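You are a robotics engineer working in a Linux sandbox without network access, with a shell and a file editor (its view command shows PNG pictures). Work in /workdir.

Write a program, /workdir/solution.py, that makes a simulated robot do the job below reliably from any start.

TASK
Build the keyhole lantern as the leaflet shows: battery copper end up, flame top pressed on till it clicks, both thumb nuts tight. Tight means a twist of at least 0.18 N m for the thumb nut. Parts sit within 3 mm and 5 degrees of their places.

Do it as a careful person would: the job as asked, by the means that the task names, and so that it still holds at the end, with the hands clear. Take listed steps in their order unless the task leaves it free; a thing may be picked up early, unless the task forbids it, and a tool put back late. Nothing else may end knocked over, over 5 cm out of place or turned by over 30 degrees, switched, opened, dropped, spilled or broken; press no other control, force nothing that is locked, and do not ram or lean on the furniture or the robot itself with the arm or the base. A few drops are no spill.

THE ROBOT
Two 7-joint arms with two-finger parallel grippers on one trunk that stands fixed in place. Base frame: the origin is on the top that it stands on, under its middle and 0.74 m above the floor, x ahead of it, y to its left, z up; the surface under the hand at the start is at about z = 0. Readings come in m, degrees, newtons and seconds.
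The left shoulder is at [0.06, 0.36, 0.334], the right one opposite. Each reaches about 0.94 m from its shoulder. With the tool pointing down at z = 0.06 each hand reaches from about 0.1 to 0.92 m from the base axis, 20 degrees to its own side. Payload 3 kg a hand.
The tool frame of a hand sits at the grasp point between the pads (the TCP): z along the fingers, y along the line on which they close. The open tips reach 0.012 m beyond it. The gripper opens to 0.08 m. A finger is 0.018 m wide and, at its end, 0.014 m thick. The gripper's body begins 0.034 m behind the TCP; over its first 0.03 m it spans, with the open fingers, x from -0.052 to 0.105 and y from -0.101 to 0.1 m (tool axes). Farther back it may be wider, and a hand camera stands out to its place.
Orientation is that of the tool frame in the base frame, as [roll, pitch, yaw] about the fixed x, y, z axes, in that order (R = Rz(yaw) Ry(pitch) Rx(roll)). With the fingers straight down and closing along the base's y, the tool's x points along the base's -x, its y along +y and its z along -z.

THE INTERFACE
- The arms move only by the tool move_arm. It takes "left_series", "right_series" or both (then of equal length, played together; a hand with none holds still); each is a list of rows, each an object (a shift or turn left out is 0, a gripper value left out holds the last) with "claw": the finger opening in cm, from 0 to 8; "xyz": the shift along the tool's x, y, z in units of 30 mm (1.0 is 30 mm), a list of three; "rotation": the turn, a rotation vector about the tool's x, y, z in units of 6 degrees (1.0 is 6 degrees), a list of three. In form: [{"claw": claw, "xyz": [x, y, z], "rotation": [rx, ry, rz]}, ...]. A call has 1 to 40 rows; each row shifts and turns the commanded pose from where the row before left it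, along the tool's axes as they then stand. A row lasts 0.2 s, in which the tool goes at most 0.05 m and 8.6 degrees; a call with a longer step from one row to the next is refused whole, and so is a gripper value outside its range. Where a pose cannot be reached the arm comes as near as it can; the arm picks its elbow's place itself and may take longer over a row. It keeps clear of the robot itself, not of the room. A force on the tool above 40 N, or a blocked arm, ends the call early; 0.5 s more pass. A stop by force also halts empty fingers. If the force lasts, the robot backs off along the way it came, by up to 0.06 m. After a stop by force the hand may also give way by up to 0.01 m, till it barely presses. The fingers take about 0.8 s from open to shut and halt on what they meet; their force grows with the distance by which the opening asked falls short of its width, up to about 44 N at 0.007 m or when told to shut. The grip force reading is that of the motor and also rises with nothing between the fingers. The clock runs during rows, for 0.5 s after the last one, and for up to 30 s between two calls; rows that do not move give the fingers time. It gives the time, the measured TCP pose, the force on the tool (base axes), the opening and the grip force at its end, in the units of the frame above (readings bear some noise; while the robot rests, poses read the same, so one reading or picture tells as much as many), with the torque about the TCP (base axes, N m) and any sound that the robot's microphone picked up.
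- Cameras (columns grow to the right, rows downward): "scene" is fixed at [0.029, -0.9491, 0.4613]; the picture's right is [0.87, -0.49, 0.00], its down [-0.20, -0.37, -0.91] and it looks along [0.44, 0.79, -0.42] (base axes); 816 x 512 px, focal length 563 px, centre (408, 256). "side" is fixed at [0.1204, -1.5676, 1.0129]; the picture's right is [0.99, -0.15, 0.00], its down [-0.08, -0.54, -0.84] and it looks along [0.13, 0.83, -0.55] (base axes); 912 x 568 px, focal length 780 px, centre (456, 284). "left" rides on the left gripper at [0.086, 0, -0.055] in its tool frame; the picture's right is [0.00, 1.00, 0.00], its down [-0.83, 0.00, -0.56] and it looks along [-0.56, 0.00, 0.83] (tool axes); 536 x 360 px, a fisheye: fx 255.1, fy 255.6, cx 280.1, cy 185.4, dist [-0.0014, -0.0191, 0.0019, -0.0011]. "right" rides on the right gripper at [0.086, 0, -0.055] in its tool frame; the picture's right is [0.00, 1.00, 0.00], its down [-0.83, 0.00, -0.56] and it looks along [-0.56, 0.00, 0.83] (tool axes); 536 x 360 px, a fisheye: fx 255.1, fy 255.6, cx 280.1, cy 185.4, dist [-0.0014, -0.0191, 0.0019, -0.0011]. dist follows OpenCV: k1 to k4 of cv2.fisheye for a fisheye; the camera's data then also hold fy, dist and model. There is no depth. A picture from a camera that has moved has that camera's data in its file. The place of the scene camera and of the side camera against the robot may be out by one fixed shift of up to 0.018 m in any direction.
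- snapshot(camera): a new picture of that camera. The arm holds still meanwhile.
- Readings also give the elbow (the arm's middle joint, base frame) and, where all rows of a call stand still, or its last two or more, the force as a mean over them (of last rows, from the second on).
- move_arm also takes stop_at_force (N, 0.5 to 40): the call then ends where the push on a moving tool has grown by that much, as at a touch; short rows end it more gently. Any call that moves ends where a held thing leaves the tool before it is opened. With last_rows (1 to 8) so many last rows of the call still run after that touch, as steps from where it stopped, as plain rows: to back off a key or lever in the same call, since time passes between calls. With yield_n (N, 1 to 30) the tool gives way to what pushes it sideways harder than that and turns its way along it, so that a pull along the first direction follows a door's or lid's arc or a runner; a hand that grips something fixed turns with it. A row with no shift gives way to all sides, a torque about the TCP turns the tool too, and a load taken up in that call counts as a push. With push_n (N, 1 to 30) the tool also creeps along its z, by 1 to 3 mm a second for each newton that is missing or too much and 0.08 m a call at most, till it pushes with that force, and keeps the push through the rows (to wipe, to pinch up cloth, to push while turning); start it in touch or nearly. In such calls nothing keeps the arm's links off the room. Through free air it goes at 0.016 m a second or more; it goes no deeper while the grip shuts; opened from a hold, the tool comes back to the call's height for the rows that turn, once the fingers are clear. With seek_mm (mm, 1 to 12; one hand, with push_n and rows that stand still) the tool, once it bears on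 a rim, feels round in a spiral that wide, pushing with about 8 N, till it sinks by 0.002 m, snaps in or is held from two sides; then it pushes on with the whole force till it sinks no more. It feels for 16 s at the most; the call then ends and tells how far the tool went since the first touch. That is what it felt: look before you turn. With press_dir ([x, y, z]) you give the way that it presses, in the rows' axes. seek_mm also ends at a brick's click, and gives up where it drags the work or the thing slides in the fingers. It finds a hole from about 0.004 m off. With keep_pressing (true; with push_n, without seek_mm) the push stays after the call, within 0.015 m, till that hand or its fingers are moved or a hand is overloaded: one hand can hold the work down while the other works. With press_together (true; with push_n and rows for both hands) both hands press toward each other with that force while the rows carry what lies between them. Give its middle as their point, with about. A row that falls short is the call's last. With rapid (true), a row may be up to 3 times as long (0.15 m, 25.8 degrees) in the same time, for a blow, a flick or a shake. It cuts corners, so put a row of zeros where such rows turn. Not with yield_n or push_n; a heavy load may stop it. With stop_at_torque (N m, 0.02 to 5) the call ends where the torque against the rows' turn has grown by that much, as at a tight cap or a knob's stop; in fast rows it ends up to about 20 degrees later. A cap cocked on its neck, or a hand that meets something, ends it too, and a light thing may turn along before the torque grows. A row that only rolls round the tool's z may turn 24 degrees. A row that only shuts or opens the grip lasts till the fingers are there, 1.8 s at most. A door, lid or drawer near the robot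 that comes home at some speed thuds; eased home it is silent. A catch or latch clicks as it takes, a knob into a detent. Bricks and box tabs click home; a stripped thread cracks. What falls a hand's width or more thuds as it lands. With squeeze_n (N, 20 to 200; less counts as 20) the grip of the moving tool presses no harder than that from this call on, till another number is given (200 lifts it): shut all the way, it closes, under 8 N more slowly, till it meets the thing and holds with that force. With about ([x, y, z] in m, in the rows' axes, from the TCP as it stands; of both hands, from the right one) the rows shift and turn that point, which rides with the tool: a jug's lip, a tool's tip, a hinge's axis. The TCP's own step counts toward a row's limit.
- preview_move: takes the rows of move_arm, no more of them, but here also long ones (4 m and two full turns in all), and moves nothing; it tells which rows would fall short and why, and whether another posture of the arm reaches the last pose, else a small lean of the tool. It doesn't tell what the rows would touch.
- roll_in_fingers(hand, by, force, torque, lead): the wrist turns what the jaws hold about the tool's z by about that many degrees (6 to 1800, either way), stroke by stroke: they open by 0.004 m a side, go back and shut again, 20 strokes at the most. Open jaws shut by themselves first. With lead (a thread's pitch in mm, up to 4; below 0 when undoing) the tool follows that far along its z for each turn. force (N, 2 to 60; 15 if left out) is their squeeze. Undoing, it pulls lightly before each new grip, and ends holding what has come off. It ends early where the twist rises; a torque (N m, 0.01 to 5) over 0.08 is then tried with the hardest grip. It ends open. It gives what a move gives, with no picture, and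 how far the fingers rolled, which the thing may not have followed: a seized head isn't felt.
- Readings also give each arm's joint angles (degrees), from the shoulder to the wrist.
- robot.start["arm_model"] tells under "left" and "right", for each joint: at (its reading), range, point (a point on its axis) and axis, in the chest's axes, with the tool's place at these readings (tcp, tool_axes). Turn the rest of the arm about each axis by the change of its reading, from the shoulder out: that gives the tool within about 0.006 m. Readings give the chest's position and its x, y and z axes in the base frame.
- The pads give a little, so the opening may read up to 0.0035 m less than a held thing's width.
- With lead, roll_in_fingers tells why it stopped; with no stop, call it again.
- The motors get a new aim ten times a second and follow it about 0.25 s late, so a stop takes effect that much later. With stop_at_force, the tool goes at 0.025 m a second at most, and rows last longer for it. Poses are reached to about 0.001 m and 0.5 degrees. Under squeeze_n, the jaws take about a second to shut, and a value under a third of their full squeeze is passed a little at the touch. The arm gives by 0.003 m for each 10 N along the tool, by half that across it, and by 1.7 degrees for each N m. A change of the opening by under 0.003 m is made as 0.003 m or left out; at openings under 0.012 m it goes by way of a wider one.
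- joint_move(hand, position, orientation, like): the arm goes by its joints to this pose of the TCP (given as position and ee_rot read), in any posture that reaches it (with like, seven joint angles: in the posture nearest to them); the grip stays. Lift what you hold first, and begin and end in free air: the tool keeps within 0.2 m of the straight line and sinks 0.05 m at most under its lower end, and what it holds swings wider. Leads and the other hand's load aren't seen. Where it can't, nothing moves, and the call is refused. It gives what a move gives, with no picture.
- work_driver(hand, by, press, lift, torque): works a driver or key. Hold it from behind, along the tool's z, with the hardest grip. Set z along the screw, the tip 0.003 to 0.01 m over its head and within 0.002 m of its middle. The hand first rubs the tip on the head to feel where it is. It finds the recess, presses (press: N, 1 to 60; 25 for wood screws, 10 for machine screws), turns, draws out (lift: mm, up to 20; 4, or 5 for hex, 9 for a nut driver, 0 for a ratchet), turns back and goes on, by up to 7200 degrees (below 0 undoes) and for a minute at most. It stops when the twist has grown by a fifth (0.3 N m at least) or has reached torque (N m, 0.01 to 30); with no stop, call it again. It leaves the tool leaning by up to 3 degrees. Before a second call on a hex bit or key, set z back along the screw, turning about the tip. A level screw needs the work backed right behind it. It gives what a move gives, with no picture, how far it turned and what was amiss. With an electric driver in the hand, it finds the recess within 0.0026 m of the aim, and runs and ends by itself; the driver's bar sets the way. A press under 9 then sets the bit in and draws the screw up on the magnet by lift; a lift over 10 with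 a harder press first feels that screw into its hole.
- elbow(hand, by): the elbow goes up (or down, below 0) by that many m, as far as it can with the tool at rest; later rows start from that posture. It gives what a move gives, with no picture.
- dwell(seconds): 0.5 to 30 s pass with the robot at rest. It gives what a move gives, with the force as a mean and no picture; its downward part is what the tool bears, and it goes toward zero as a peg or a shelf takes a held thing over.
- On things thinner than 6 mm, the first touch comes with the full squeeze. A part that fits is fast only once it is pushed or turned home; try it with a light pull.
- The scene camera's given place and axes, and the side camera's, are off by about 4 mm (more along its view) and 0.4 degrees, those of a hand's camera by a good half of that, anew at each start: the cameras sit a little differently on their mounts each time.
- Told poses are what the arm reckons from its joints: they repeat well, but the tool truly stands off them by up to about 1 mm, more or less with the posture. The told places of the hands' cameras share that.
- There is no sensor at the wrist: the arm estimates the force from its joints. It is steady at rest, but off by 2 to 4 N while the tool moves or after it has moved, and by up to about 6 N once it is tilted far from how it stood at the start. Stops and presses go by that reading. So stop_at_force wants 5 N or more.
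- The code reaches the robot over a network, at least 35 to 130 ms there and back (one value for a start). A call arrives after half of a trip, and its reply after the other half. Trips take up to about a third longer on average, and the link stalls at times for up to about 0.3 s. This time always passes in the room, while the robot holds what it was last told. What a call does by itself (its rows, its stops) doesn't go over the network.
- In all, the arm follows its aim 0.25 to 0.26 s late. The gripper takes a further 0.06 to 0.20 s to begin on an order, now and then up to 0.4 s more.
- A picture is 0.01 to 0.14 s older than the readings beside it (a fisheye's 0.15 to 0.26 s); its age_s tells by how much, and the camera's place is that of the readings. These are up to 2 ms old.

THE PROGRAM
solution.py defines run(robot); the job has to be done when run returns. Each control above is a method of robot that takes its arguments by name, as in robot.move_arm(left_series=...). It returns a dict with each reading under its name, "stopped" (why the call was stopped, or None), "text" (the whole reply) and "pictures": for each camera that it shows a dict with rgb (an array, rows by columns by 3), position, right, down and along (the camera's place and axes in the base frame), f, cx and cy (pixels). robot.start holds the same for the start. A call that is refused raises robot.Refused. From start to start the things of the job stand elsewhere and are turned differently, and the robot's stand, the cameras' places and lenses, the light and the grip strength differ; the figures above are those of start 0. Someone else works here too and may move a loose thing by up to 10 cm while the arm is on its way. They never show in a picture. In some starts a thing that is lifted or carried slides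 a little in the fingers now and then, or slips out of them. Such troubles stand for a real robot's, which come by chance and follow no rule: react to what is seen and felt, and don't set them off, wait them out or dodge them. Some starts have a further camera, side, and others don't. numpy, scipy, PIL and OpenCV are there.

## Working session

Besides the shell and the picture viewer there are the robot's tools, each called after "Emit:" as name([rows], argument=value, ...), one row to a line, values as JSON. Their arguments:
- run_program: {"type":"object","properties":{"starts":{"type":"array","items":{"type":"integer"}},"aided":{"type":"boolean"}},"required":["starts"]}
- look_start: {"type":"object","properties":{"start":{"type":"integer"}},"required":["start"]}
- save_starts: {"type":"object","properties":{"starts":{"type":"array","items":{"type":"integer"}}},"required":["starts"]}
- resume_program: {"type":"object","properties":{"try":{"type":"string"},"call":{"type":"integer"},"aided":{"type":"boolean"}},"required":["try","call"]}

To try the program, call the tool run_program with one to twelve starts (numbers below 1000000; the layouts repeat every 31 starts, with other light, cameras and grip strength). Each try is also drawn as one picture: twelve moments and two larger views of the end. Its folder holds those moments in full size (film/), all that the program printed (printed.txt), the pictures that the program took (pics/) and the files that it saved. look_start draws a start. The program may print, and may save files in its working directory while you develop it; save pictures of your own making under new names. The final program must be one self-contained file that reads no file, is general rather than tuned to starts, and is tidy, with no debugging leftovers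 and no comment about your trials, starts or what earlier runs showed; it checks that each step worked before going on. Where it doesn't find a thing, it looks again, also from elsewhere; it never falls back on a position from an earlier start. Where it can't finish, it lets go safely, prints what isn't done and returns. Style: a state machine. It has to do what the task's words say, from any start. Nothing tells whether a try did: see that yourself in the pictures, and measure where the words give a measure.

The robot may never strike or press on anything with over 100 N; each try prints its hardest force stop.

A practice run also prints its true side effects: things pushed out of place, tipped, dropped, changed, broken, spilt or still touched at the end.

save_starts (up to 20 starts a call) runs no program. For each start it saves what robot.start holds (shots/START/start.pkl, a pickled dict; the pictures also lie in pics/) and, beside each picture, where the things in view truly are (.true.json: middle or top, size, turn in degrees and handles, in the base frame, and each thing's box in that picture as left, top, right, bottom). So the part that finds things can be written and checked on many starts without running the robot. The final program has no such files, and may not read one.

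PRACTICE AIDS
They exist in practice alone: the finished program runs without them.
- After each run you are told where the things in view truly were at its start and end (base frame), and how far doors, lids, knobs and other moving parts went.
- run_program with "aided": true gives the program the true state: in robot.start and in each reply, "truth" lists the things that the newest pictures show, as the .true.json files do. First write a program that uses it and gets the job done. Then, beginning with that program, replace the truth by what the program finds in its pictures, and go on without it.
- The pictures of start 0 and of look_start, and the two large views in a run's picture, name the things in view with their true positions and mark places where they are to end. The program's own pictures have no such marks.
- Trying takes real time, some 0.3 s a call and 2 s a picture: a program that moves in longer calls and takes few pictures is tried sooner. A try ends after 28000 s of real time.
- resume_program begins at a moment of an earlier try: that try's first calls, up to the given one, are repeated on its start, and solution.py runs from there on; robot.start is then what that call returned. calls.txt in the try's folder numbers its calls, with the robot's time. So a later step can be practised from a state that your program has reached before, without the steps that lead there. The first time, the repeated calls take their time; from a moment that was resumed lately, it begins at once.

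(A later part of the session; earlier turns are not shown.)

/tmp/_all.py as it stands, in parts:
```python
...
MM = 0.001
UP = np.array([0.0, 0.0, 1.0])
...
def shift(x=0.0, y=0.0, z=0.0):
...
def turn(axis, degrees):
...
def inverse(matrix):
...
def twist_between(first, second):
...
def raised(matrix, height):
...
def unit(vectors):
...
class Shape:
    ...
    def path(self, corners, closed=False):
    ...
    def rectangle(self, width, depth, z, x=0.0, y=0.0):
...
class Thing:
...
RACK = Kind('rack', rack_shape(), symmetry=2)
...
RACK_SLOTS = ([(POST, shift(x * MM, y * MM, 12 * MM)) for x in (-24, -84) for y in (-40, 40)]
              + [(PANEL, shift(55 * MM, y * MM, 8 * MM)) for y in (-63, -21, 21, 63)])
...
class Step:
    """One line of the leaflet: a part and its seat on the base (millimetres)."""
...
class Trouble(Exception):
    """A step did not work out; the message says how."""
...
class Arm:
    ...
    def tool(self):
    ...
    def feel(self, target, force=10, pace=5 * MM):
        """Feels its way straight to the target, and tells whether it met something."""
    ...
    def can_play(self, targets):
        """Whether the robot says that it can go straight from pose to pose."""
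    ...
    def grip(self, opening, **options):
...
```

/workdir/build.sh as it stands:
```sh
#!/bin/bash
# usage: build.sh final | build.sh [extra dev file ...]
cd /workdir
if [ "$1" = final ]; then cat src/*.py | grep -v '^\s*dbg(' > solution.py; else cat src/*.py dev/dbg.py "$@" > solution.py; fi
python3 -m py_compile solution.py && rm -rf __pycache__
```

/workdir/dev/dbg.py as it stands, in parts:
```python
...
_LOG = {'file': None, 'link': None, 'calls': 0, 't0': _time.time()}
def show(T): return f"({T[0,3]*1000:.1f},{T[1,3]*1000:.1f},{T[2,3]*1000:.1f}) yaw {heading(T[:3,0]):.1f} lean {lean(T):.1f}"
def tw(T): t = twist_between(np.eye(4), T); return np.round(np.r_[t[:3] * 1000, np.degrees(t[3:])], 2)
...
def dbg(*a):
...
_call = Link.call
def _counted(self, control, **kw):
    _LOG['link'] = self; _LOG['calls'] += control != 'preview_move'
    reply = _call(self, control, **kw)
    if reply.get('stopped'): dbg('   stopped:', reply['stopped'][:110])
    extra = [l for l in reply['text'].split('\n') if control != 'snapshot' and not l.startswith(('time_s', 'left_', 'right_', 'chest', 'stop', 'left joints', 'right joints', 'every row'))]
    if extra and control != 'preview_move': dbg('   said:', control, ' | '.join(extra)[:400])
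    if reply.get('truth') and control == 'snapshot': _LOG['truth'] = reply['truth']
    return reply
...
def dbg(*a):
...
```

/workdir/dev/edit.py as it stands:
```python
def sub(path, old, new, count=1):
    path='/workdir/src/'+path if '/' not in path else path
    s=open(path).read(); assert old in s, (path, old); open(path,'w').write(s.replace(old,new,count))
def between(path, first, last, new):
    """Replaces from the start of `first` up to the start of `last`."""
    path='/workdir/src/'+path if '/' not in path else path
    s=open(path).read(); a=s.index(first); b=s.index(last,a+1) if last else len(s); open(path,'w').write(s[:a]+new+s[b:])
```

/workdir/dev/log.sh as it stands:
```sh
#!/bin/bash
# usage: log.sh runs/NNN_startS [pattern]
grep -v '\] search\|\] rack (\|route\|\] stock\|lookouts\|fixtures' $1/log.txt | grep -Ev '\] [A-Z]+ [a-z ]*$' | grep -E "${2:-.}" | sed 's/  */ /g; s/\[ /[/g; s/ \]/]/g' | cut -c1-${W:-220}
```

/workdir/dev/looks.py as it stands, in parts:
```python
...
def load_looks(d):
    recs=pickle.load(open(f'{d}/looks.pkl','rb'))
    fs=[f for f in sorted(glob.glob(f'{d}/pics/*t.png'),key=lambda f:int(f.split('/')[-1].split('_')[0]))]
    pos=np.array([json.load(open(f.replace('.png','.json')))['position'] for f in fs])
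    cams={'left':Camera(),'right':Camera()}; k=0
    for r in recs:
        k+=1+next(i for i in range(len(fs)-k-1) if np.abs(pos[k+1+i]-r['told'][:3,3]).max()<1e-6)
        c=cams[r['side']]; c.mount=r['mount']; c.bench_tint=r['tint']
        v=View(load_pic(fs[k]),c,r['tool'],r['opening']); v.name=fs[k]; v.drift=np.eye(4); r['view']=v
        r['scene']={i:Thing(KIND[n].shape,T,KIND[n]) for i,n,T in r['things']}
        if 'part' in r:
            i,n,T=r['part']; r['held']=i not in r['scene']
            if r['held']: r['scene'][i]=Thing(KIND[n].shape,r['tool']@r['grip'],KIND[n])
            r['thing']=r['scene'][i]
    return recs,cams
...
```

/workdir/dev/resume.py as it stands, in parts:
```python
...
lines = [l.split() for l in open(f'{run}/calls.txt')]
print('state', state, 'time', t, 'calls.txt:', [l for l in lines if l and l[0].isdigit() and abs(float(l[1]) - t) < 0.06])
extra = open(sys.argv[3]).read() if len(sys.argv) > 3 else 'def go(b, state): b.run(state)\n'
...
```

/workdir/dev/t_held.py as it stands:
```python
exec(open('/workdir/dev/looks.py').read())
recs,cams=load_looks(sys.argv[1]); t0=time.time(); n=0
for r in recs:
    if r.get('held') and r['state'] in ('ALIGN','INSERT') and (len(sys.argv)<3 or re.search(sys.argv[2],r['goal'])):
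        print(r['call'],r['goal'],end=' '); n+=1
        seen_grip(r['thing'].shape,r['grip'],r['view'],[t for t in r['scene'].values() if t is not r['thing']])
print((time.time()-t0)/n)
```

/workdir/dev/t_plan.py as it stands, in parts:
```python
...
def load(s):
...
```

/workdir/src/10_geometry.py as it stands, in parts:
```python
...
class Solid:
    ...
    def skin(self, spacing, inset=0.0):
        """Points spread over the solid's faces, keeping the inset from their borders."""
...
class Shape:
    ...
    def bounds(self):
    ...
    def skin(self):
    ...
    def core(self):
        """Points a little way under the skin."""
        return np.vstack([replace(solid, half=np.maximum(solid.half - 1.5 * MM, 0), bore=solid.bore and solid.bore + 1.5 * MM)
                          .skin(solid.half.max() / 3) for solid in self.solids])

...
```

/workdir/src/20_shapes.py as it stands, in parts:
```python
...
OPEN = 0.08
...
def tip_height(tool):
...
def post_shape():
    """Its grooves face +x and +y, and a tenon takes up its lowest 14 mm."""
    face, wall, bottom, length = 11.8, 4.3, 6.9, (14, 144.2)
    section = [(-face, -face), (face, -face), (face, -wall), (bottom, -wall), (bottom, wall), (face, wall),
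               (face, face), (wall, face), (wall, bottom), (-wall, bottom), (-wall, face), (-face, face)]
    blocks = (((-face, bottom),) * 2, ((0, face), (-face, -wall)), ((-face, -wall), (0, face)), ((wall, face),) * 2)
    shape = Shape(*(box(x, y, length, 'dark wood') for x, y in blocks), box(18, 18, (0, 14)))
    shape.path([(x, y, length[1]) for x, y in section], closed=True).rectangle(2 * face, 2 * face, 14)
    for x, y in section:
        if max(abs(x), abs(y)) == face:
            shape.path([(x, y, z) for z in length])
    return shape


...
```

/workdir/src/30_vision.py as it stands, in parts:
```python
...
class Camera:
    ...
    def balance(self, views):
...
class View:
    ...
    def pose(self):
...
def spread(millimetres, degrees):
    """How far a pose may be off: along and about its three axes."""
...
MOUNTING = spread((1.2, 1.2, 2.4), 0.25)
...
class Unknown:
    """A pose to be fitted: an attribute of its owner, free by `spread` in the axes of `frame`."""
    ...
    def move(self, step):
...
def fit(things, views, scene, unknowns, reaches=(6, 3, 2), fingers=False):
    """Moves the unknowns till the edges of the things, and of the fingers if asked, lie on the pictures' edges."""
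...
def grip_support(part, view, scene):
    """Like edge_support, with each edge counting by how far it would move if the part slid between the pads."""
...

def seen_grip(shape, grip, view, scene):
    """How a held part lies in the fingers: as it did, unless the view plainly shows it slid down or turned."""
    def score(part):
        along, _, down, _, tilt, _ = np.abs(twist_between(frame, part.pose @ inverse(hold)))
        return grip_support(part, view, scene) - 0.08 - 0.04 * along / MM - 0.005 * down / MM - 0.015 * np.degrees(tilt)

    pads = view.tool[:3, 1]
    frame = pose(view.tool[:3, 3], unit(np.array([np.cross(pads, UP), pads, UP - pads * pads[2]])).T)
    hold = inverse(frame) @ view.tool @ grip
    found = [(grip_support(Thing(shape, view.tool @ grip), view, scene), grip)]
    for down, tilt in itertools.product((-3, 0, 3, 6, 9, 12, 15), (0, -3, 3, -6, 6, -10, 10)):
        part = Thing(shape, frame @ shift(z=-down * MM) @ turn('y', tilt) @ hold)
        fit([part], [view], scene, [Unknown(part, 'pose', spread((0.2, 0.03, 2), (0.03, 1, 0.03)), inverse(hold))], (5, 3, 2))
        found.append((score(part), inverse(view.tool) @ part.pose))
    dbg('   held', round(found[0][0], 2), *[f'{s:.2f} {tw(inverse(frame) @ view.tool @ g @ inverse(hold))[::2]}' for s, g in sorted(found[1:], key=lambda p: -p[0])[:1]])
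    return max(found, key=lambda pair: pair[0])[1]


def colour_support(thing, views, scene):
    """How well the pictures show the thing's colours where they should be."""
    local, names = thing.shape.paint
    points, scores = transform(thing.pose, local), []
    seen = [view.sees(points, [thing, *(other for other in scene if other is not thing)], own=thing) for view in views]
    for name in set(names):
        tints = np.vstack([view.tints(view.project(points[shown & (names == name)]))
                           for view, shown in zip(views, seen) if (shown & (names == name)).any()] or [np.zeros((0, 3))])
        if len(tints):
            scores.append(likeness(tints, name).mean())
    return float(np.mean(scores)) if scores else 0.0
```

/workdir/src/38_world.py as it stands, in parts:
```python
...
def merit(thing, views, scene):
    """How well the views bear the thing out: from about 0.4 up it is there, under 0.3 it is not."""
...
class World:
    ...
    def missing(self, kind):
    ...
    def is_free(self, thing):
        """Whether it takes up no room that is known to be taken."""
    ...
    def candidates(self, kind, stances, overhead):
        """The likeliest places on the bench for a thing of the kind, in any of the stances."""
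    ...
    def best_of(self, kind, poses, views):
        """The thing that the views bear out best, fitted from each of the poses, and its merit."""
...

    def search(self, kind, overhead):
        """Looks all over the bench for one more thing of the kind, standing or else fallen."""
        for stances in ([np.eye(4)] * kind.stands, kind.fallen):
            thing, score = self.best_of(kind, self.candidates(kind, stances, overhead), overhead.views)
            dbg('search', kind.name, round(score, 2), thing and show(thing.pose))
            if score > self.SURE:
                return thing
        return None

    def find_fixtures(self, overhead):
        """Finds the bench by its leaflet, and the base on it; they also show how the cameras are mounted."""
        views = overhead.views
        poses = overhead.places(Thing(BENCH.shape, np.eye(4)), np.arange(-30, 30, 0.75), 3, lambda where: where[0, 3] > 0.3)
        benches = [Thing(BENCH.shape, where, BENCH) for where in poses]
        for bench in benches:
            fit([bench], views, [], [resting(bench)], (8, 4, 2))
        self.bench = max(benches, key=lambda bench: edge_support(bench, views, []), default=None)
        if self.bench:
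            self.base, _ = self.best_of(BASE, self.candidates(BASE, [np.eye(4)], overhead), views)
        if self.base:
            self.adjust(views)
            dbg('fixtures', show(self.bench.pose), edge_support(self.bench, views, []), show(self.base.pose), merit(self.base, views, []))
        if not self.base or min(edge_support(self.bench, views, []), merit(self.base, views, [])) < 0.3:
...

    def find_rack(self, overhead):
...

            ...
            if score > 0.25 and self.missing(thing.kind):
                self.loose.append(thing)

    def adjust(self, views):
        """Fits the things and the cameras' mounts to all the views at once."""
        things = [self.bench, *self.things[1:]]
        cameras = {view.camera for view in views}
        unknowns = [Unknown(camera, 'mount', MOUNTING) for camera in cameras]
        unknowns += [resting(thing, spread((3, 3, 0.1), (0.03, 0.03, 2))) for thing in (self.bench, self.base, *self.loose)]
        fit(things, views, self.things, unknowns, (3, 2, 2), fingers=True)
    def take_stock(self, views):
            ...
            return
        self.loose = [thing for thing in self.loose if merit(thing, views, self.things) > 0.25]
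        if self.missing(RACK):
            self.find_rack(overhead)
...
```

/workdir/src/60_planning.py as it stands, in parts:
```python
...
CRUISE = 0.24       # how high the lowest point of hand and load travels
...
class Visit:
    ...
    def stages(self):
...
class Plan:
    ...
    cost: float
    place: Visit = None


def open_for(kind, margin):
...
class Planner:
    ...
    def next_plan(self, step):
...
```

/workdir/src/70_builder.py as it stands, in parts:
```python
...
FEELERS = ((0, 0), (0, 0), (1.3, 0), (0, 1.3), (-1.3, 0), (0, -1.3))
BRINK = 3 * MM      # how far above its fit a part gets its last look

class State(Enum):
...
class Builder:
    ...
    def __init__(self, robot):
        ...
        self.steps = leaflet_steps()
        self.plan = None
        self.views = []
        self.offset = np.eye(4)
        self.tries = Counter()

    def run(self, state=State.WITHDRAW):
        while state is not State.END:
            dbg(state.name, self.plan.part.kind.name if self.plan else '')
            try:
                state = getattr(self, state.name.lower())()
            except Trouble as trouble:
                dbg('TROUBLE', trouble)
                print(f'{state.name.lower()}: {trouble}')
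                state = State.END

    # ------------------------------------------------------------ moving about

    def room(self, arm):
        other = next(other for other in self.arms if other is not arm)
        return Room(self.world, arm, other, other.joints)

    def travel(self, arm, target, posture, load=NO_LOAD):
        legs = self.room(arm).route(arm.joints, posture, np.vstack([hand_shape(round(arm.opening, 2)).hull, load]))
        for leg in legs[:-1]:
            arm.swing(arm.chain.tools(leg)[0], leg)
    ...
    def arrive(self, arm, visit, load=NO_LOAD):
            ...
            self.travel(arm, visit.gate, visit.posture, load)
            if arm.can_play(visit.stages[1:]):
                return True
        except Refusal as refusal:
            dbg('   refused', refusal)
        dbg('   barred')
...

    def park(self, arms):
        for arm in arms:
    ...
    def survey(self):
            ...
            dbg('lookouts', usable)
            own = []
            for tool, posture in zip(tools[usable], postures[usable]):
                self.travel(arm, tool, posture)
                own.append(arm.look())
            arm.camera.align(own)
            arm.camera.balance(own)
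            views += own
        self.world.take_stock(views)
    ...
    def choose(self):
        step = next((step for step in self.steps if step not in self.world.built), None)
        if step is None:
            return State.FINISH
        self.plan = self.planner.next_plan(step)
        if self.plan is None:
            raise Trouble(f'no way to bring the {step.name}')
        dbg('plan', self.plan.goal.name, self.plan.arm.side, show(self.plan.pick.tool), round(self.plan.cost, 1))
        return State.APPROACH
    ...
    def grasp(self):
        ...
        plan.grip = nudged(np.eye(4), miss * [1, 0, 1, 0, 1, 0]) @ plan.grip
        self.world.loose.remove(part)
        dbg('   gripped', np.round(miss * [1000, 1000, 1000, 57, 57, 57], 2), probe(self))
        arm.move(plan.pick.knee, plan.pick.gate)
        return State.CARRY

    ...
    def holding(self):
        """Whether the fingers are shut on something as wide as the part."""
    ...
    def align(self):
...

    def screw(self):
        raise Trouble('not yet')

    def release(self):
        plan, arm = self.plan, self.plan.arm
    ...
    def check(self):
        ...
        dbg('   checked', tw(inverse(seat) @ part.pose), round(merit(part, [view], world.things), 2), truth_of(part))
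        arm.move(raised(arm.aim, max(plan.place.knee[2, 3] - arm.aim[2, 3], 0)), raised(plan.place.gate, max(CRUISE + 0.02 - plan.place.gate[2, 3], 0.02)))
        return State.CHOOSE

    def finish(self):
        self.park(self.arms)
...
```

View /tmp/o.png

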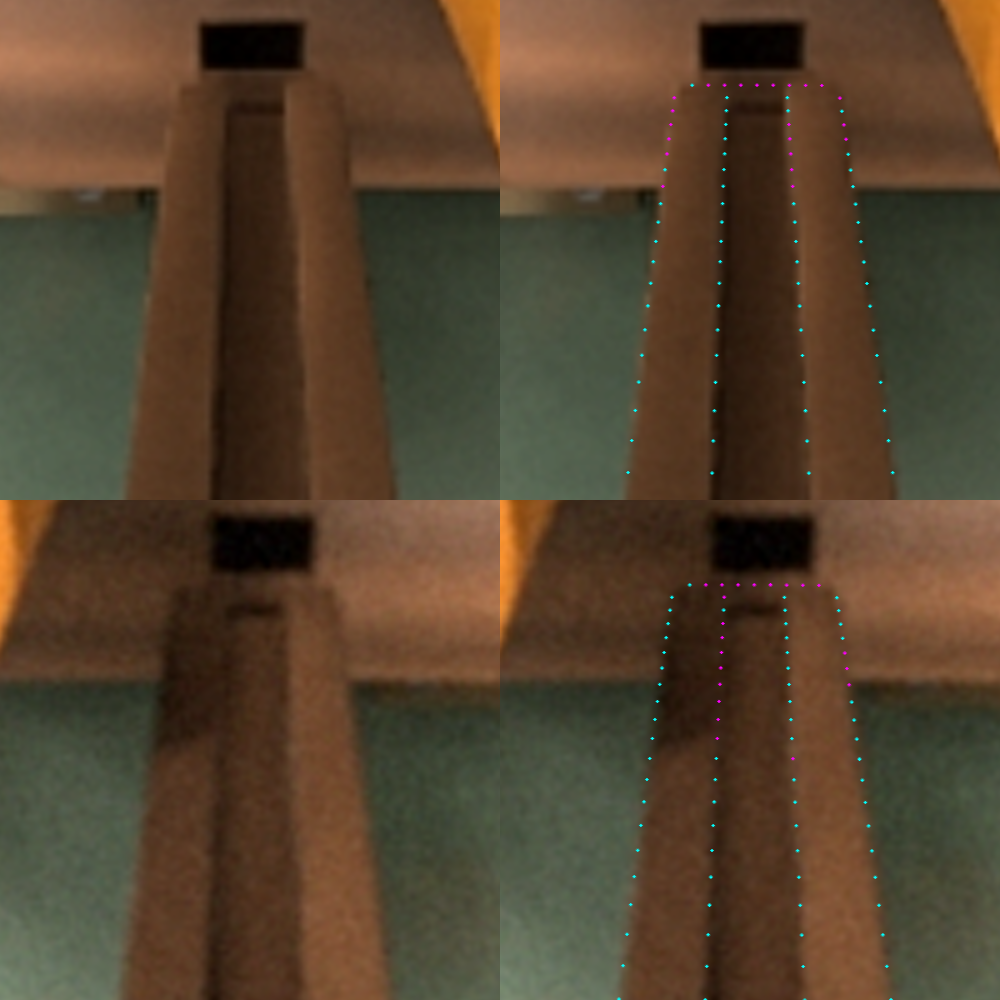

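```bash
cd /workdir && cat > /tmp/e2.py <<'EOF'
exec(open('/workdir/dev/edit.py').read())
sub('20_shapes.py',"    shape.path([(x, y, length[1]) for x, y in section], closed=True).rectangle(2 * face, 2 * face, 14)\n",
"    for z in length:\n        shape.path([(x, y, z) for x, y in section], closed=True)\n")
between('30_vision.py',"def seen_grip(","def colour_support",'''def seen_grip(shape, grip, view, scene):
    """How a held part lies in the fingers: as it did, unless the view plainly shows it slid down or swivelled."""
    pads = view.tool[:3, 1]
    frame = pose(view.tool[:3, 3], unit(np.array([np.cross(pads, UP), pads, UP - pads * pads[2]])).T)
    hold = inverse(frame) @ view.tool @ grip
    sliding = [(0, spread((0.1, 0.03, 2), 0.03), 0.08)]
    swivelling = [(tilt, spread((0.3, 0.03, 2), (0.03, 1, 0.03)), 0.2) for tilt in (0, -3, 3, -6, 6, -10, 10)]
    found = [(grip_support(Thing(shape, view.tool @ grip), view, scene), grip)]
    for down, (tilt, freedom, doubt) in itertools.product(range(-3, 19, 3), sliding + swivelling):
        part = Thing(shape, frame @ shift(z=-down * MM) @ turn('y', tilt) @ hold)
        fit([part], [view], scene, [Unknown(part, 'pose', freedom, inverse(hold))], (5, 3, 2))
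        change = np.abs(twist_between(frame, part.pose @ inverse(hold))) / spread((25, 25, 200), 100)
        found.append((grip_support(part, view, scene) - doubt - change.sum(), inverse(view.tool) @ part.pose))
    dbg('   held', round(found[0][0], 2), *[f'{s:.2f} {tw(inverse(frame) @ view.tool @ g @ inverse(hold))[::2]}' for s, g in sorted(found[1:], key=lambda p: -p[0])[:1]])
    return max(found, key=lambda pair: pair[0])[1]


''')
# world
between('38_world.py',"    def search(self, kind, overhead):","    def find_fixtures",'''    def search(self, kind, overhead):
        """Looks for one more thing of the kind: in the rack, standing on the bench, or else fallen."""
        slots = [rack.pose @ slot for rack in self.loose if rack.kind is RACK for owner, slot in RACK_SLOTS if owner is kind]
        for poses in (slots, *(self.candidates(kind, stances, overhead) for stances in ([np.eye(4)] * kind.stands, kind.fallen))):
            thing, score = self.best_of(kind, poses, overhead.views)
            dbg('search', kind.name, round(score, 2), thing and show(thing.pose))
            if score > self.SURE:
                return thing
        return None

''')
sub('38_world.py',"for thing in (self.bench, self.base, *self.loose)]","for thing in free]")
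sub('38_world.py',"        cameras = {view.camera for view in views}\n        unknowns = [Unknown(camera, 'mount', MOUNTING) for camera in cameras]\n",
 "        free = [self.bench, *self.loose] if self.built else things\n        unknowns = [Unknown(camera, 'mount', MOUNTING) for camera in {view.camera for view in views}]\n")
sub('38_world.py',"""        self.loose = [thing for thing in self.loose if merit(thing, views, self.things) > 0.25]
""","""        merits = {thing: merit(thing, views, self.things) for thing in self.loose}
        dbg('merits', [(thing.kind.name, round(score, 2)) for thing, score in merits.items()])
        self.loose = [thing for thing in self.loose if merits[thing] > 0.55]
""")
sub('38_world.py',"""                self.loose.append(thing)
        self.adjust(views)
""","""                self.loose.append(thing)
        for thing, score in merits.items():
            if score > 0.25 and self.missing(thing.kind) and self.is_free(thing):
                self.loose.append(thing)
        self.adjust(views)
""")
# builder
between('70_builder.py',"        self.plan = None\n","    # ------------------------------------------------------------ moving about",'''        self.plan = None
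        self.visit = None       # the way down that the working hand is on
        self.views = []
        self.offset = np.eye(4)     # how the hand stands against the lantern, compared with its readings
        self.setbacks = Counter()

    @property
    def step(self):
        return next((step for step in self.steps if step not in self.world.built), None)

    def run(self, state=State.WITHDRAW):
        while state is not State.END:
            dbg(state.name, self.plan.part.kind.name if self.plan else '')
            try:
                state = getattr(self, state.name.lower())()
            except Trouble as trouble:
                dbg('TROUBLE', trouble)
                print(f'{state.name.lower()}: {trouble}')
                self.setbacks[self.step] += 1
                state = State.RECOVER if self.setbacks[self.step] < PATIENCE + 4 else State.END
        undone = [step.name for step in self.steps if step not in self.world.built]
        print('Not done: ' + ', '.join(undone) if undone else 'The lantern is built.')

''')
sub('70_builder.py',"BRINK = 3 * MM ","PATIENCE = 8        # how many setbacks a step may have\nBRINK = 3 * MM ")
sub('70_builder.py',"""            if arm.can_play(visit.stages[1:]):
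                return True
""","""            if arm.can_play(visit.stages[1:]):
                self.visit = visit
                return True
""")
sub('70_builder.py',"    def park(self, arms):",'''    def leave(self):
        """Takes the working hand back up through the gate that it came by."""
        if self.visit:
            arm, knee, gate = self.plan.arm, self.visit.knee, self.visit.gate
            arm.move(raised(arm.aim, max(knee[2, 3] - arm.aim[2, 3], 0)), raised(gate, max(CRUISE + 0.02 - gate[2, 3], 0)))
            self.visit = None

    def park(self, arms):''')
sub('70_builder.py',"""            own = []
            for tool""","""            own = []
            arm.grip(OPEN)
            for tool""")
sub('70_builder.py',"""            arm.camera.align(own)
            arm.camera.balance(own)
""","""            if not self.world.base:
                arm.camera.align(own)
                arm.camera.balance(own)
""")
sub('70_builder.py',"""        step = next((step for step in self.steps if step not in self.world.built), None)
        if step is None:
            return State.FINISH
        self.plan = self.planner.next_plan(step)
        if self.plan is None:
            raise Trouble(f'no way to bring the {step.name}')
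""","""        if self.step is None:
            return State.FINISH
        self.plan = self.planner.next_plan(self.step) if self.world.base else None
        if self.plan is None:
            raise Trouble(f'no way found to bring the {self.step.name}')
""")
sub('70_builder.py',"""        self.world.loose.remove(part)
""","""        plan.origin = part.pose
        self.world.loose.remove(part)
""")
sub('70_builder.py',"        arm.move(plan.pick.knee, plan.pick.gate)\n","        self.leave()\n")
sub('60_planning.py',"    place: Visit = None\n","    place: Visit = None\n    origin: np.ndarray = None   # where the part was taken up\n")
between('70_builder.py',"    def screw(self):","    def release(",'''    def screw(self):
        return State.END

''')
between('70_builder.py',"        arm.move(raised(arm.aim, max(plan.place.knee","    def finish(",'''        self.leave()
        return State.CHOOSE

    def recover(self):
        """Gets the hand clear. A part that it still holds goes back to where it came from."""
        plan = self.plan
        if plan and plan.origin is not None and self.holding():
            if plan.seat is not plan.origin:
                plan.seat = plan.origin
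                plan.goal = Step('old place', plan.part.kind, None, 0 if plan.part.kind.stands else 16)
                self.leave()
                return State.CARRY
            plan.arm.feel(raised(plan.arm.aim, -tip_height(plan.arm.aim)))
        if plan:
            plan.arm.grip(max(plan.arm.opening, open_for(plan.part.kind, 4)))
            self.leave()
        self.plan = None
        return State.SURVEY if self.setbacks[self.step] < PATIENCE else State.FINISH

''')
EOF
python3 /tmp/e2.py && python3 dev/t_held.py runs/017_start6 'post' | head -8; python3 dev/resume.py runs/018_start6 387
```

```text
271 post 1    held 0.71 0.66 [-0.01 -0.2   0.  ]
275 post 1    held 0.7 0.66 [-0.02 -0.22  0.  ]
279 post 1    held 0.62 0.75 [-0.01 -0.16 -0.  ]
307 post 2    held 0.29 0.39 [-0.01 -4.77  0.  ]
311 post 2    held 0.26 0.36 [-0.01 -4.53  0.  ]
315 post 2    held 0.18 0.29 [ 0.   -5.17 -0.  ]
318 post 2    held 0.21 0.29 [ 0.   -4.32 -0.  ]
322 post 2    held 0.15 0.25 [-0.   -4.08 -0.  ]
state GRASP time 541.6 calls.txt: [['409', '541.6', 's', 'dwell']]
```

```bash
cd /workdir && python3 - <<'EOF'
exec(open('/workdir/dev/edit.py').read())
sub('dev/dbg.py',"_LOG['link'] = self; _LOG['calls'] += control != 'preview_move'\n    reply = _call(self, control, **kw)\n","_LOG['link'] = self\n    reply = _call(self, control, **kw); _LOG['calls'] += 1\n    if control == 'preview_move' and 'fall short' in reply['text']: dbg('   preview:', reply['text'][:250])\n")
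EOF
python3 dev/resume.py runs/018_start6 380
```

```text
state CHOOSE time 527.9 calls.txt: [['402', '527.9', 's', 'move_arm']]
```

Emit:
resume_program(try="018_start6", call=402, aided=true)

```text
start 6: the program ran to its end; ended at 1045 s after 341 calls; force stops 0; side effects: none; picture: runs/019_start6/film.png
truly, at the start (base frame, m): grooved post middle [0.392, 0.371, 0.084], turned -95.0 degrees; lantern panel middle [0.357, 0.234, 0.072], turned -95.0 degrees; grooved post middle [0.471, 0.364, 0.084], turned -95.0 degrees; lantern panel middle [0.398, 0.231, 0.072], turned -95.0 degrees; grooved post middle [0.386, 0.311, 0.084], turned -95.0 degrees; lantern panel middle [0.44, 0.227, 0.072], turned -95.0 degrees; grooved post middle [0.466, 0.304, 0.084], turned -95.0 degrees; lantern panel middle [0.482, 0.223, 0.072], turned -95.0 degrees; candle dish middle [0.161, 0.069, 0.008], turned 37.0 degrees; candle body middle [0.147, -0.244, 0.021], turned 149.0 degrees; battery middle [0.336, -0.227, 0.025], turned 105.0 degrees; amber tube middle [0.135, -0.02, 0.049], turned -90.0 degrees; lantern roof middle [0.462, -0.413, 0.015], turned 37.0 degrees; lantern handle middle [0.452, -0.042, 0.027], turned 96.0 degrees; flame top middle [0.208, -0.203, 0.02], turned -1.0 degrees; thumb nut middle [0.293, -0.333, 0.009], turned -82.0 degrees
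truly, at the end (base frame, m): grooved post middle [0.362, -0.042, 0.08], turned 91.0 degrees; lantern panel middle [0.357, 0.234, 0.072], turned -95.0 degrees; grooved post middle [0.267, 0.051, 0.08], turned -90.0 degrees; lantern panel middle [0.398, 0.231, 0.072], turned -95.0 degrees; grooved post middle [0.361, 0.051, 0.08], turned -179.0 degrees; lantern panel middle [0.44, 0.227, 0.072], turned -95.0 degrees; grooved post middle [0.465, 0.304, 0.084], turned -95.0 degrees; lantern panel middle [0.482, 0.223, 0.072], turned -95.0 degrees; candle dish middle [0.315, 0.003, 0.026], turned 83.0 degrees; candle body middle [0.315, 0.003, 0.043], turned 135.0 degrees; amber tube middle [0.315, 0.003, 0.077], turned -30.0 degrees; lantern roof middle [0.462, -0.413, 0.015], turned 37.0 degrees; lantern handle middle [0.58, 0.54, 0.027], turned 180.0 degrees; flame top middle [0.315, 0.003, 0.084], turned -15.0 degrees; thumb nut middle [0.293, -0.333, 0.009], turned -82.0 degrees; thumb nut middle [0.245, -0.127, 0.009], turned 65.0 degrees
grasp: stopped in row 4 (left hand): the held thing left the tool; the commanded pose is now the measured one
choose: no way found to bring the post 4
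choose: no way found to bring the post 4
choose: no way found to bring the post 4
choose: no way found to bring the post 4
choose: no way found to bring the post 4
choose: no way found to bring the post 4
choose: no way found to bring the post 4
choose: no way found to bring the post 4
Not done: post 4, panel 1, panel 2, panel 3, panel 4, roof, handle, thumb nut 1, thumb nut 2
```

```bash
cd /workdir && grep -E "search|merits|rack \(|inserted|checked|TROUBLE" runs/019_start6/log.txt | head -24 | cut -c1-520
```

```text
[397 551s] TROUBLE stopped in row 4 (left hand): the held thing left the tool; the commanded pose is now the measured one
[433 596s] merits [('panel', 0.8), ('panel', 0.76), ('panel', 0.75), ('rack', 0.75), ('panel', 0.69), ('post', 0.63), ('roof', 0.7), ('tray', 0.83), ('block', 0.85), ('thumb nut', 0.78), ('thumb nut', 0.75), ('handle', 0.69)]
[433 596s] search post 0.0 None
[433 596s] search post 0.0 None
[433 596s] search post 0.31 (673.3,539.8,11.8) yaw 108.9 lean 90.0
[463 643s]    inserted (0, 0) True 0.5 0.0 [-0.3  -0.17 -0.46 -0.1   0.19  0.24] TRUE-est [ 0.4 -0.1  0. ] yaw 0.7 tilt 0 z [0.008, 0.152]
[467 647s]    checked [ 0.17  0.25  0.43  0.2  -0.05  0.05] 0.7 TRUE-est [ 1.   0.7 -0.4] yaw -0.5 tilt 0 z [0.008, 0.152]
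[468 649s] TROUBLE no way found to bring the post 4
[503 693s] merits [('panel', 0.8), ('panel', 0.78), ('panel', 0.76), ('rack', 0.78), ('panel', 0.72), ('roof', 0.7), ('tray', 0.82), ('block', 0.84), ('thumb nut', 0.76), ('thumb nut', 0.74), ('handle', 0.72)]
[503 693s] search post 0.0 None
[503 693s] search post 0.0 None
[503 693s] search post 0.26 (470.8,537.3,11.8) yaw 92.6 lean 90.0
[503 693s] TROUBLE no way found to bring the post 4
[539 750s] merits [('panel', 0.8), ('panel', 0.78), ('panel', 0.77), ('rack', 0.79), ('panel', 0.71), ('roof', 0.7), ('tray', 0.82), ('block', 0.83), ('thumb nut', 0.77), ('thumb nut', 0.74), ('handle', 0.73)]
[539 750s] search post 0.0 None
[539 750s] search post 0.0 None
[539 750s] search post 0.27 (644.2,545.9,11.8) yaw -87.1 lean 90.0
[539 750s] TROUBLE no way found to bring the post 4
[575 805s] merits [('panel', 0.8), ('panel', 0.77), ('panel', 0.77), ('rack', 0.78), ('panel', 0.72), ('roof', 0.7), ('tray', 0.83), ('block', 0.84), ('thumb nut', 0.77), ('thumb nut', 0.75), ('handle', 0.72)]
[575 805s] search post 0.0 None
[575 805s] search post 0.0 None
[575 805s] search post 0.27 (340.6,-432.2,11.8) yaw -146.9 lean 90.0
[575 805s] TROUBLE no way found to bring the post 4
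[611 861s] merits [('panel', 0.82), ('panel', 0.77), ('panel', 0.76), ('rack', 0.78), ('panel', 0.7), ('roof', 0.7), ('tray', 0.83), ('block', 0.83), ('thumb nut', 0.76), ('thumb nut', 0.75), ('handle', 0.73)]
```

```bash
cd /workdir && python3 - <<'EOF'
exec(open('/workdir/dev/edit.py').read())
sub('10_geometry.py',".skin(solid.half.max() / 3) for",".skin(self.bounds.half.max() / 4) for")
EOF
grep -n "SURVEY" runs/019_start6/log.txt | head -2; python3 dev/resume.py runs/019_start6 469
```

```text
14:[399 554s] SURVEY 
64:[468 649s] SURVEY Traceback (most recent call last):
  File "/workdir/dev/resume.py", line 8, in <module>
    n, t, state, blob = next(s for s in states if s[0] == call)
                        ~~~~^^^^^^^^^^^^^^^^^^^^^^^^^^^^^^^^^^^
StopIteration
```

```bash
cd /workdir && python3 - <<'EOF'
exec(open('/workdir/dev/edit.py').read())
sub('dev/resume.py',"print('state', state, 'time', t, 'calls.txt:', [l for l in lines if l and l[0].isdigit() and abs(float(l[1]) - t) < 0.06])","m = [l for l in lines if l and l[0].isdigit() and abs(float(l[1]) - t) < 0.06]; print('state', state, 'calls.txt:', m); n = int(m[-1][0])")
EOF
python3 dev/resume.py runs/019_start6 468
```

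```text
state CHOOSE calls.txt: [['490', '649.1', 's', 'move_arm']]
```

Emit:
resume_program(try="019_start6", call=490, aided=true)

```text
start 6: the program ran to its end; ended at 1484 s after 579 calls; force stops 1, the hardest at 61 N; side effects: none; picture: runs/020_start6/film.png
truly, at the start (base frame, m): grooved post middle [0.392, 0.371, 0.084], turned -95.0 degrees; lantern panel middle [0.357, 0.234, 0.072], turned -95.0 degrees; grooved post middle [0.471, 0.364, 0.084], turned -95.0 degrees; lantern panel middle [0.398, 0.231, 0.072], turned -95.0 degrees; grooved post middle [0.386, 0.311, 0.084], turned -95.0 degrees; lantern panel middle [0.44, 0.227, 0.072], turned -95.0 degrees; grooved post middle [0.466, 0.304, 0.084], turned -95.0 degrees; lantern panel middle [0.482, 0.223, 0.072], turned -95.0 degrees; candle dish middle [0.161, 0.069, 0.008], turned 37.0 degrees; candle body middle [0.147, -0.244, 0.021], turned 149.0 degrees; battery middle [0.336, -0.227, 0.025], turned 105.0 degrees; amber tube middle [0.135, -0.02, 0.049], turned -90.0 degrees; lantern roof middle [0.462, -0.413, 0.015], turned 37.0 degrees; lantern handle middle [0.452, -0.042, 0.027], turned 96.0 degrees; flame top middle [0.208, -0.203, 0.02], turned -1.0 degrees; thumb nut middle [0.293, -0.333, 0.009], turned -82.0 degrees
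truly, at the end (base frame, m): grooved post middle [0.361, -0.042, 0.08], turned 90.0 degrees; lantern panel middle [0.361, 0.006, 0.086], turned -90.0 degrees; grooved post middle [0.266, 0.051, 0.08], turned -89.0 degrees; lantern panel middle [0.474, 0.357, 0.065], turned -50.0 degrees; grooved post middle [0.36, 0.052, 0.08], turned -180.0 degrees; lantern panel middle [0.435, 0.227, 0.072], turned -95.0 degrees; grooved post middle [0.267, -0.043, 0.08], turned 0.0 degrees; lantern panel middle [0.267, 0.004, 0.086], turned -90.0 degrees; candle dish middle [0.314, 0.004, 0.026], turned 83.0 degrees; amber tube middle [0.314, 0.004, 0.077], turned -30.0 degrees; lantern roof middle [0.462, -0.413, 0.015], turned 37.0 degrees; lantern handle middle [0.58, 0.54, 0.027], turned 180.0 degrees; flame top middle [0.315, 0.004, 0.084], turned -15.0 degrees; thumb nut middle [0.293, -0.333, 0.009], turned -82.0 degrees; thumb nut middle [0.245, -0.127, 0.009], turned 65.0 degrees
choose: no way found to bring the post 4
approach: stopped in row 7 (right hand): the force on the tool passed its limit at 61 N (the readings are from after the stop); the commanded pose is now the measured one
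grasp: the hand met something on its way to the panel
grasp: the hand met something on its way to the panel
grasp: the hand met something on its way to the panel
grasp: the hand met something on its way to the panel
grasp: the hand met something on its way to the panel
grasp: the hand met something on its way to the panel
grasp: the hand met something on its way to the panel
grasp: the hand met something on its way to the panel
Not done: panel 4, roof, handle, thumb nut 1, thumb nut 2
```

```bash
cd /workdir && W=170 bash dev/log.sh runs/020_start6 | grep -v "merits\|mounts\|drift\|stopped.*as much\|width" | awk -F'[][ ]' '$2>=580' | head -64
```

```text
[583 778s] held 0.69 0.61 [-0.01 0.01 0.]
[583 778s] sighted TRUE-est [0.7 -0.5 -0.6] yaw -180.4 tilt 0 z [0.169, 0.297]
[587 782s] held 0.69 0.61 [-0.01 -0.05 0.]
[587 782s] sighted TRUE-est [-0.3 -0.6 -0.2] yaw -180.4 tilt 0 z [0.16, 0.288]
[591 792s] inserted (0, 0) False 7.7 6.9 [0.11 -0.03 -7.67 -0.02 -0.03 -0.22] TRUE-est [0.7 -0.3 -0.6] yaw -180.4 tilt 0 z [0.029, 0.157]
[595 799s] tamped True 1.0
[599 802s] checked [-0.09 -0.17 0.2 0.07 -0.01 0.31] 0.79 TRUE-est [1.1 -0.2 -0.1] yaw -180.5 tilt 0 z [0.022, 0.15]
[600 805s] plan panel 2 right (396.2,211.3,119.7) yaw -94.9 lean 180.0 2.9
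[605 811s] located [1.27 -0.16 0.34 -0. 0. -0.03] 0.62 TRUE-est [-0.1 -0.4 -0.] yaw -180.0 tilt 0 z [0.008, 0.136]
[609 816s] located [-0.28 -0.24 0.23 -0. 0. 0.] 0.67 TRUE-est [-0.3 -0.1 -0.3] yaw -180.0 tilt 0 z [0.008, 0.136]
[613 819s] gripped [0.36 -0.36 0.43 0.01 0.1 0.06] TRUE-est [0.1 -0.1 -0.4] yaw -180.1 tilt 0 z [0.008, 0.136]
[614 821s] place (331.8,50.8,149.0) yaw 0.3 lean 179.9 1.0
[619 827s] held 0.67 0.68 [-0.01 -0.25 -0.]
[619 827s] sighted TRUE-est [1.1 -0.6 0.1] yaw 179.8 tilt 0 z [0.17, 0.298]
[623 831s] held 0.76 0.69 [-0. -0.04 0.]
[623 831s] sighted TRUE-est [0.9 -0.5 -0.3] yaw 180.3 tilt 0 z [0.161, 0.289]
[627 840s] inserted (0, 0) False 13.0 13.8 [-0.45 0.17 -13.02 -0. 0.09 -0.18] TRUE-est [1. 0.1 0.1] yaw 180.3 tilt 0 z [0.036, 0.164]
[631 847s] tamped True 6.5
[633 850s] said: move_arm right hand out of reach, approached as far as the arm can: row 1 (row 1: the arm can't take that pose from this posture; short by 0.0 m and 3.0 
[635 852s] checked [0.14 0.43 0.16 -0.23 0.1 -1.73] 0.31 TRUE-est [-9.9 11.8 47.9] yaw -177.9 tilt 6 z [0.068, 0.2]
[636 854s] plan panel 3 right (439.7,226.4,119.7) yaw -94.9 lean 180.0 1.9
[639 860s] stopped: stopped in row 7 (right hand): the force on the tool passed its limit at 61 N (the readings are from after the
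[639 860s] TROUBLE stopped in row 7 (right hand): the force on the tool passed its limit at 61 N (the readings are from after the stop); the commanded pose is now the mea
[678 912s] plan panel 3 left (481.8,223.0,119.7) yaw 85.1 lean 180.0 2.2
[686 929s] located [0.12 0.28 0.3 0. -0. -0.18] 0.84 TRUE-est [-0.1 0.2 -0.] yaw 0.1 tilt 0 z [0.008, 0.136]
[690 934s] located [-0.25 0.01 0.41 -0.01 0. 0.11] 0.74 TRUE-est [-0.1 -0.1 -0.4] yaw -0.0 tilt 0 z [0.008, 0.136]
[694 937s] gripped [0.18 0.2 0.28 0.1 0. 0.28] TRUE-est [0.1 -0. -0.6] yaw -0.3 tilt 0 z [0.008, 0.136]
[695 939s] place (266.4,3.1,141.0) yaw 90.3 lean 180.0 1.5
[700 944s] held 0.76 0.68 [-0.01 0.04 -0.]
[700 944s] sighted TRUE-est [0. 0.8 -0.3] yaw -0.4 tilt 0 z [0.17, 0.298]
[704 948s] held 0.75 0.67 [-0.01 0.05 -0.]
[704 948s] sighted TRUE-est [0.4 -0.2 -0.1] yaw -0.5 tilt 0 z [0.161, 0.289]
[708 958s] inserted (0, 0) True 13.3 6.9 [-0.75 -0.13 -13.33 -0.03 -0.38 0.23] TRUE-est [0.1 -0.4 -0.7] yaw -0.3 tilt 1 z [0.035, 0.164]
[711 961s] held 0.47 0.49 [0. 0.1 -0.6]
[711 961s] sighted TRUE-est [-0. 0.8 -0.6] yaw -0.3 tilt 0 z [0.164, 0.292]
[715 972s] inserted (0, 0) False 9.5 6.7 [1.48 -0.11 -9.5 -0.01 0.14 -0.17] TRUE-est [-0.2 0.3 -0.7] yaw 0.2 tilt 0 z [0.031, 0.159]
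[718 975s] held 0.35 0.50 [-0.01 -0.65 -0.]
[718 975s] sighted TRUE-est [-0.1 -0.7 -0.2] yaw 0.2 tilt 0 z [0.163, 0.291]
[722 985s] inserted (1.3, 0) False 7.1 6.3 [2.41 0.86 -7.11 0.1 0.24 -0.21] TRUE-est [0.2 -0.8 -0.4] yaw 0.2 tilt 1 z [0.029, 0.158]
[726 992s] tamped True 0.4
[730 995s] checked [0.23 -0.73 0.4 -0.4 0.12 -0.19] 0.87 TRUE-est [0.9 0.8 -0.3] yaw -0.4 tilt 0 z [0.022, 0.15]
[731 997s] plan panel 4 right (435.2,208.7,119.7) yaw -94.4 lean 180.0 2.4
[740 1014s] located [-0.52 -0.29 -0.01 -0. -0. 0.41] 0.3 TRUE-est [-2. 0.9 0.3] yaw -181.0 tilt 6 z [0.008, 0.136]
[781 1071s] plan panel 4 right (434.9,208.0,119.8) yaw -94.5 lean 180.0 2.4
[786 1079s] located [-0.17 -0.48 -0.01 0. -0. 0.32] 0.3 TRUE-est [-1.9 1.2 0.2] yaw -180.8 tilt 6 z [0.008, 0.136]
[827 1136s] plan panel 4 right (435.1,208.1,119.7) yaw -94.3 lean 180.0 2.4
[832 1145s] located [-0.85 -0.63 -0.01 -0. -0. 0.63] 0.3 TRUE-est [-2.1 1.9 0.3] yaw -181.3 tilt 6 z [0.008, 0.136]
[873 1201s] plan panel 4 right (435.1,207.8,119.8) yaw -94.5 lean 180.0 2.4
[878 1209s] located [-0.18 -0.43 -0.01 -0. -0. 0.47] 0.29 TRUE-est [-2. 1.5 0.3] yaw -181.0 tilt 6 z [0.008, 0.136]
[919 1266s] plan panel 4 right (435.0,207.9,119.7) yaw -94.4 lean 180.0 2.4
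[924 1274s] located [-0.47 -0.2 -0.01 -0. -0. 0.4] 0.31 TRUE-est [-1.7 0.6 0.3] yaw -181.0 tilt 6 z [0.008, 0.136]
[965 1331s] plan panel 4 right (435.3,207.3,119.7) yaw -94.7 lean 180.0 2.4
[970 1340s] located [-0.28 -0.12 0. -0. -0. 0.51] 0.29 TRUE-est [-2. 1.1 0.3] yaw -180.8 tilt 5 z [0.008, 0.136]
[1011 1396s] plan panel 4 right (435.3,207.7,119.7) yaw -94.4 lean 180.0 2.4
[1016 1404s] located [-0.46 -0.23 -0.01 -0. -0. 0.51] 0.3 TRUE-est [-1.9 0.9 0.3] yaw -181.1 tilt 6 z [0.008, 0.136]
[1057 1461s] plan panel 4 right (435.0,207.7,119.7) yaw -94.6 lean 180.0 2.4
[1062 1470s] located [-0.2 -0.34 0.01 -0. -0. 0.67] 0.3 TRUE-est [-1.9 0.6 0.3] yaw -181.0 tilt 6 z [0.008, 0.136]
```

```bash
cd /workdir && grep -E "^\[(62[7-9]|63[0-5]) " runs/020_start6/log.txt | cut -c1-420; cat > /tmp/t.py <<'EOF'
exec(open('/workdir/dev/looks.py').read())
recs,cams=load_looks(sys.argv[1])
R={r['call']:r for r in recs}
ims=[np.clip(R[int(c)]['view'].rgb[:,:,::-1]*1.3,0,255).astype(np.uint8) for c in sys.argv[2:]]
if len(ims)%2: ims.append(ims[0]*0)
cv2.imwrite('/tmp/o.png',np.vstack([np.hstack(ims[i:i+2]) for i in range(0,len(ims),2)]))
EOF
cp /tmp/t.py dev/pics.py; python3 dev/pics.py runs/020_start6 627 635
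```

```text
[627 840s]    inserted (0, 0) False 13.0 13.8 [ -0.45   0.17 -13.02  -0.     0.09  -0.18] TRUE-est [1.  0.1 0.1] yaw 180.3 tilt 0 z [0.036, 0.164]
[627 840s] RELEASE panel
[629 843s] TAMP panel
[631 847s]    stopped: stopped in row 14 (right hand): the force on the tool changed by as much as was asked; the commanded pose now 
[631 847s]    tamped True 6.5
[633 850s]    said: move_arm right hand out of reach, approached as far as the arm can: row 1 (row 1: the arm can't take that pose from this posture; short by 0.0 m and 3.0 degrees)
[633 850s] CHECK panel
[635 852s]    drift [ 0.87 -1.67 -1.27] [-0.07 -0.01 -0.07] []
[635 852s]    checked [ 0.14  0.43  0.16 -0.23  0.1  -1.73] 0.31 TRUE-est [-9.9 11.8 47.9] yaw -177.9 tilt 6 z [0.068, 0.2]Traceback (most recent call last):
  File "/workdir/dev/pics.py", line 2, in <module>
    recs,cams=load_looks(sys.argv[1])
              ~~~~~~~~~~^^^^^^^^^^^^^
  File "<string>", line 10, in load_looks
StopIteration
```

View /tmp/o.png

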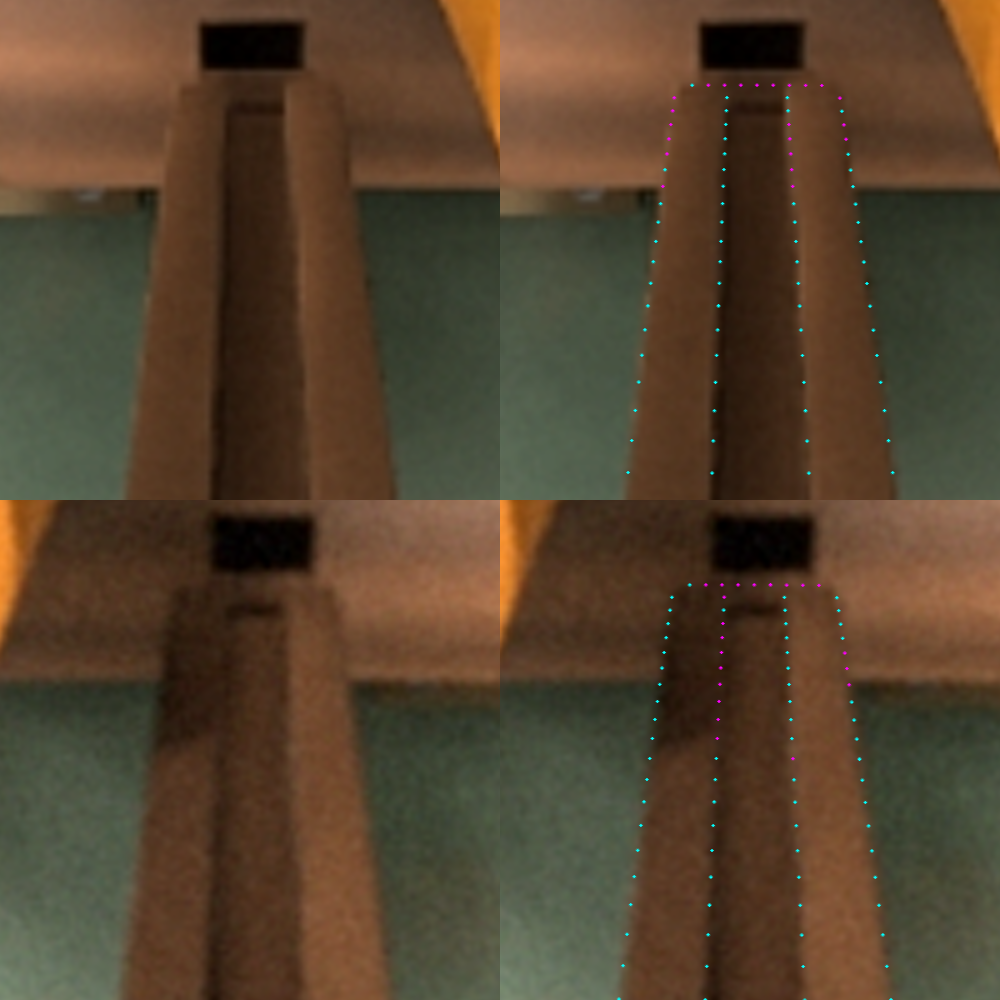

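```bash
cd /workdir && ls runs/020_start6/pics/*.png | wc -l; ls runs/020_start6/pics/*.png | xargs -n1 basename | tr '\n' ' ' | cut -c1-900; ls runs/020_start6 runs/020_start6/film; python3 -c "
import pickle; r=pickle.load(open('runs/020_start6/looks.pkl','rb')); print(len(r))"; df -h /workdir | tail -1
```

```text
130
1001_left.png 1004_left.png 1007_left.png 1010_left.png 1016_right.png 1019_right.png 1022_right.png 1025_right.png 1028_right.png 1033_right.png 1045_left.png 1048_left.png 1051_left.png 1054_left.png 1057_left.png 1063_right.png 1066_right.png 1069_right.png 1072_right.png 1075_right.png 1080_right.png 1092_left.png 1095_left.png 1098_left.png 1101_left.png 1104_left.png 1110_right.png 1113_right.png 1116_right.png 1119_right.png 1122_right.png 1127_right.png 545_left.png 548_left.png 551_left.png 554_left.png 557_left.png 563_right.png 567_right.png 570_right.png 573_right.png 576_right.png 584_left.png 588_left.png 593_left.png 599_left.png 603_left.png 607_left.png 611_left.png 622_right.png 626_right.png 630_right.png 636_right.png 640_right.png 644_right.png 653_right.png 659_right.png 663_right.png 667_right.png 673_right.png 677_right.png 681_right.png 690_right.png 703_left.png
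runs/020_start6:
calls.txt
film
film.png
log.txt
looks.pkl
pics
printed.txt
solution.py
states.pkl

runs/020_start6/film:
00_526s.png
01_584s.png
02_649s.png
03_684s.png
04_758s.png
05_841s.png
06_935s.png
07_1036s.png
08_1149s.png
09_1209s.png
10_1341s.png
11_1484s.png
130
/dev/vda        252G  1.8G   80G   3% /
```

```bash
cd /workdir && sed -i "s/cams={'left':Camera(),'right':Camera()}; k=0/cams={'left':Camera(),'right':Camera()}; k=-1/" dev/looks.py && python3 dev/pics.py runs/020_start6 627 635
```

```text
(no output)
```

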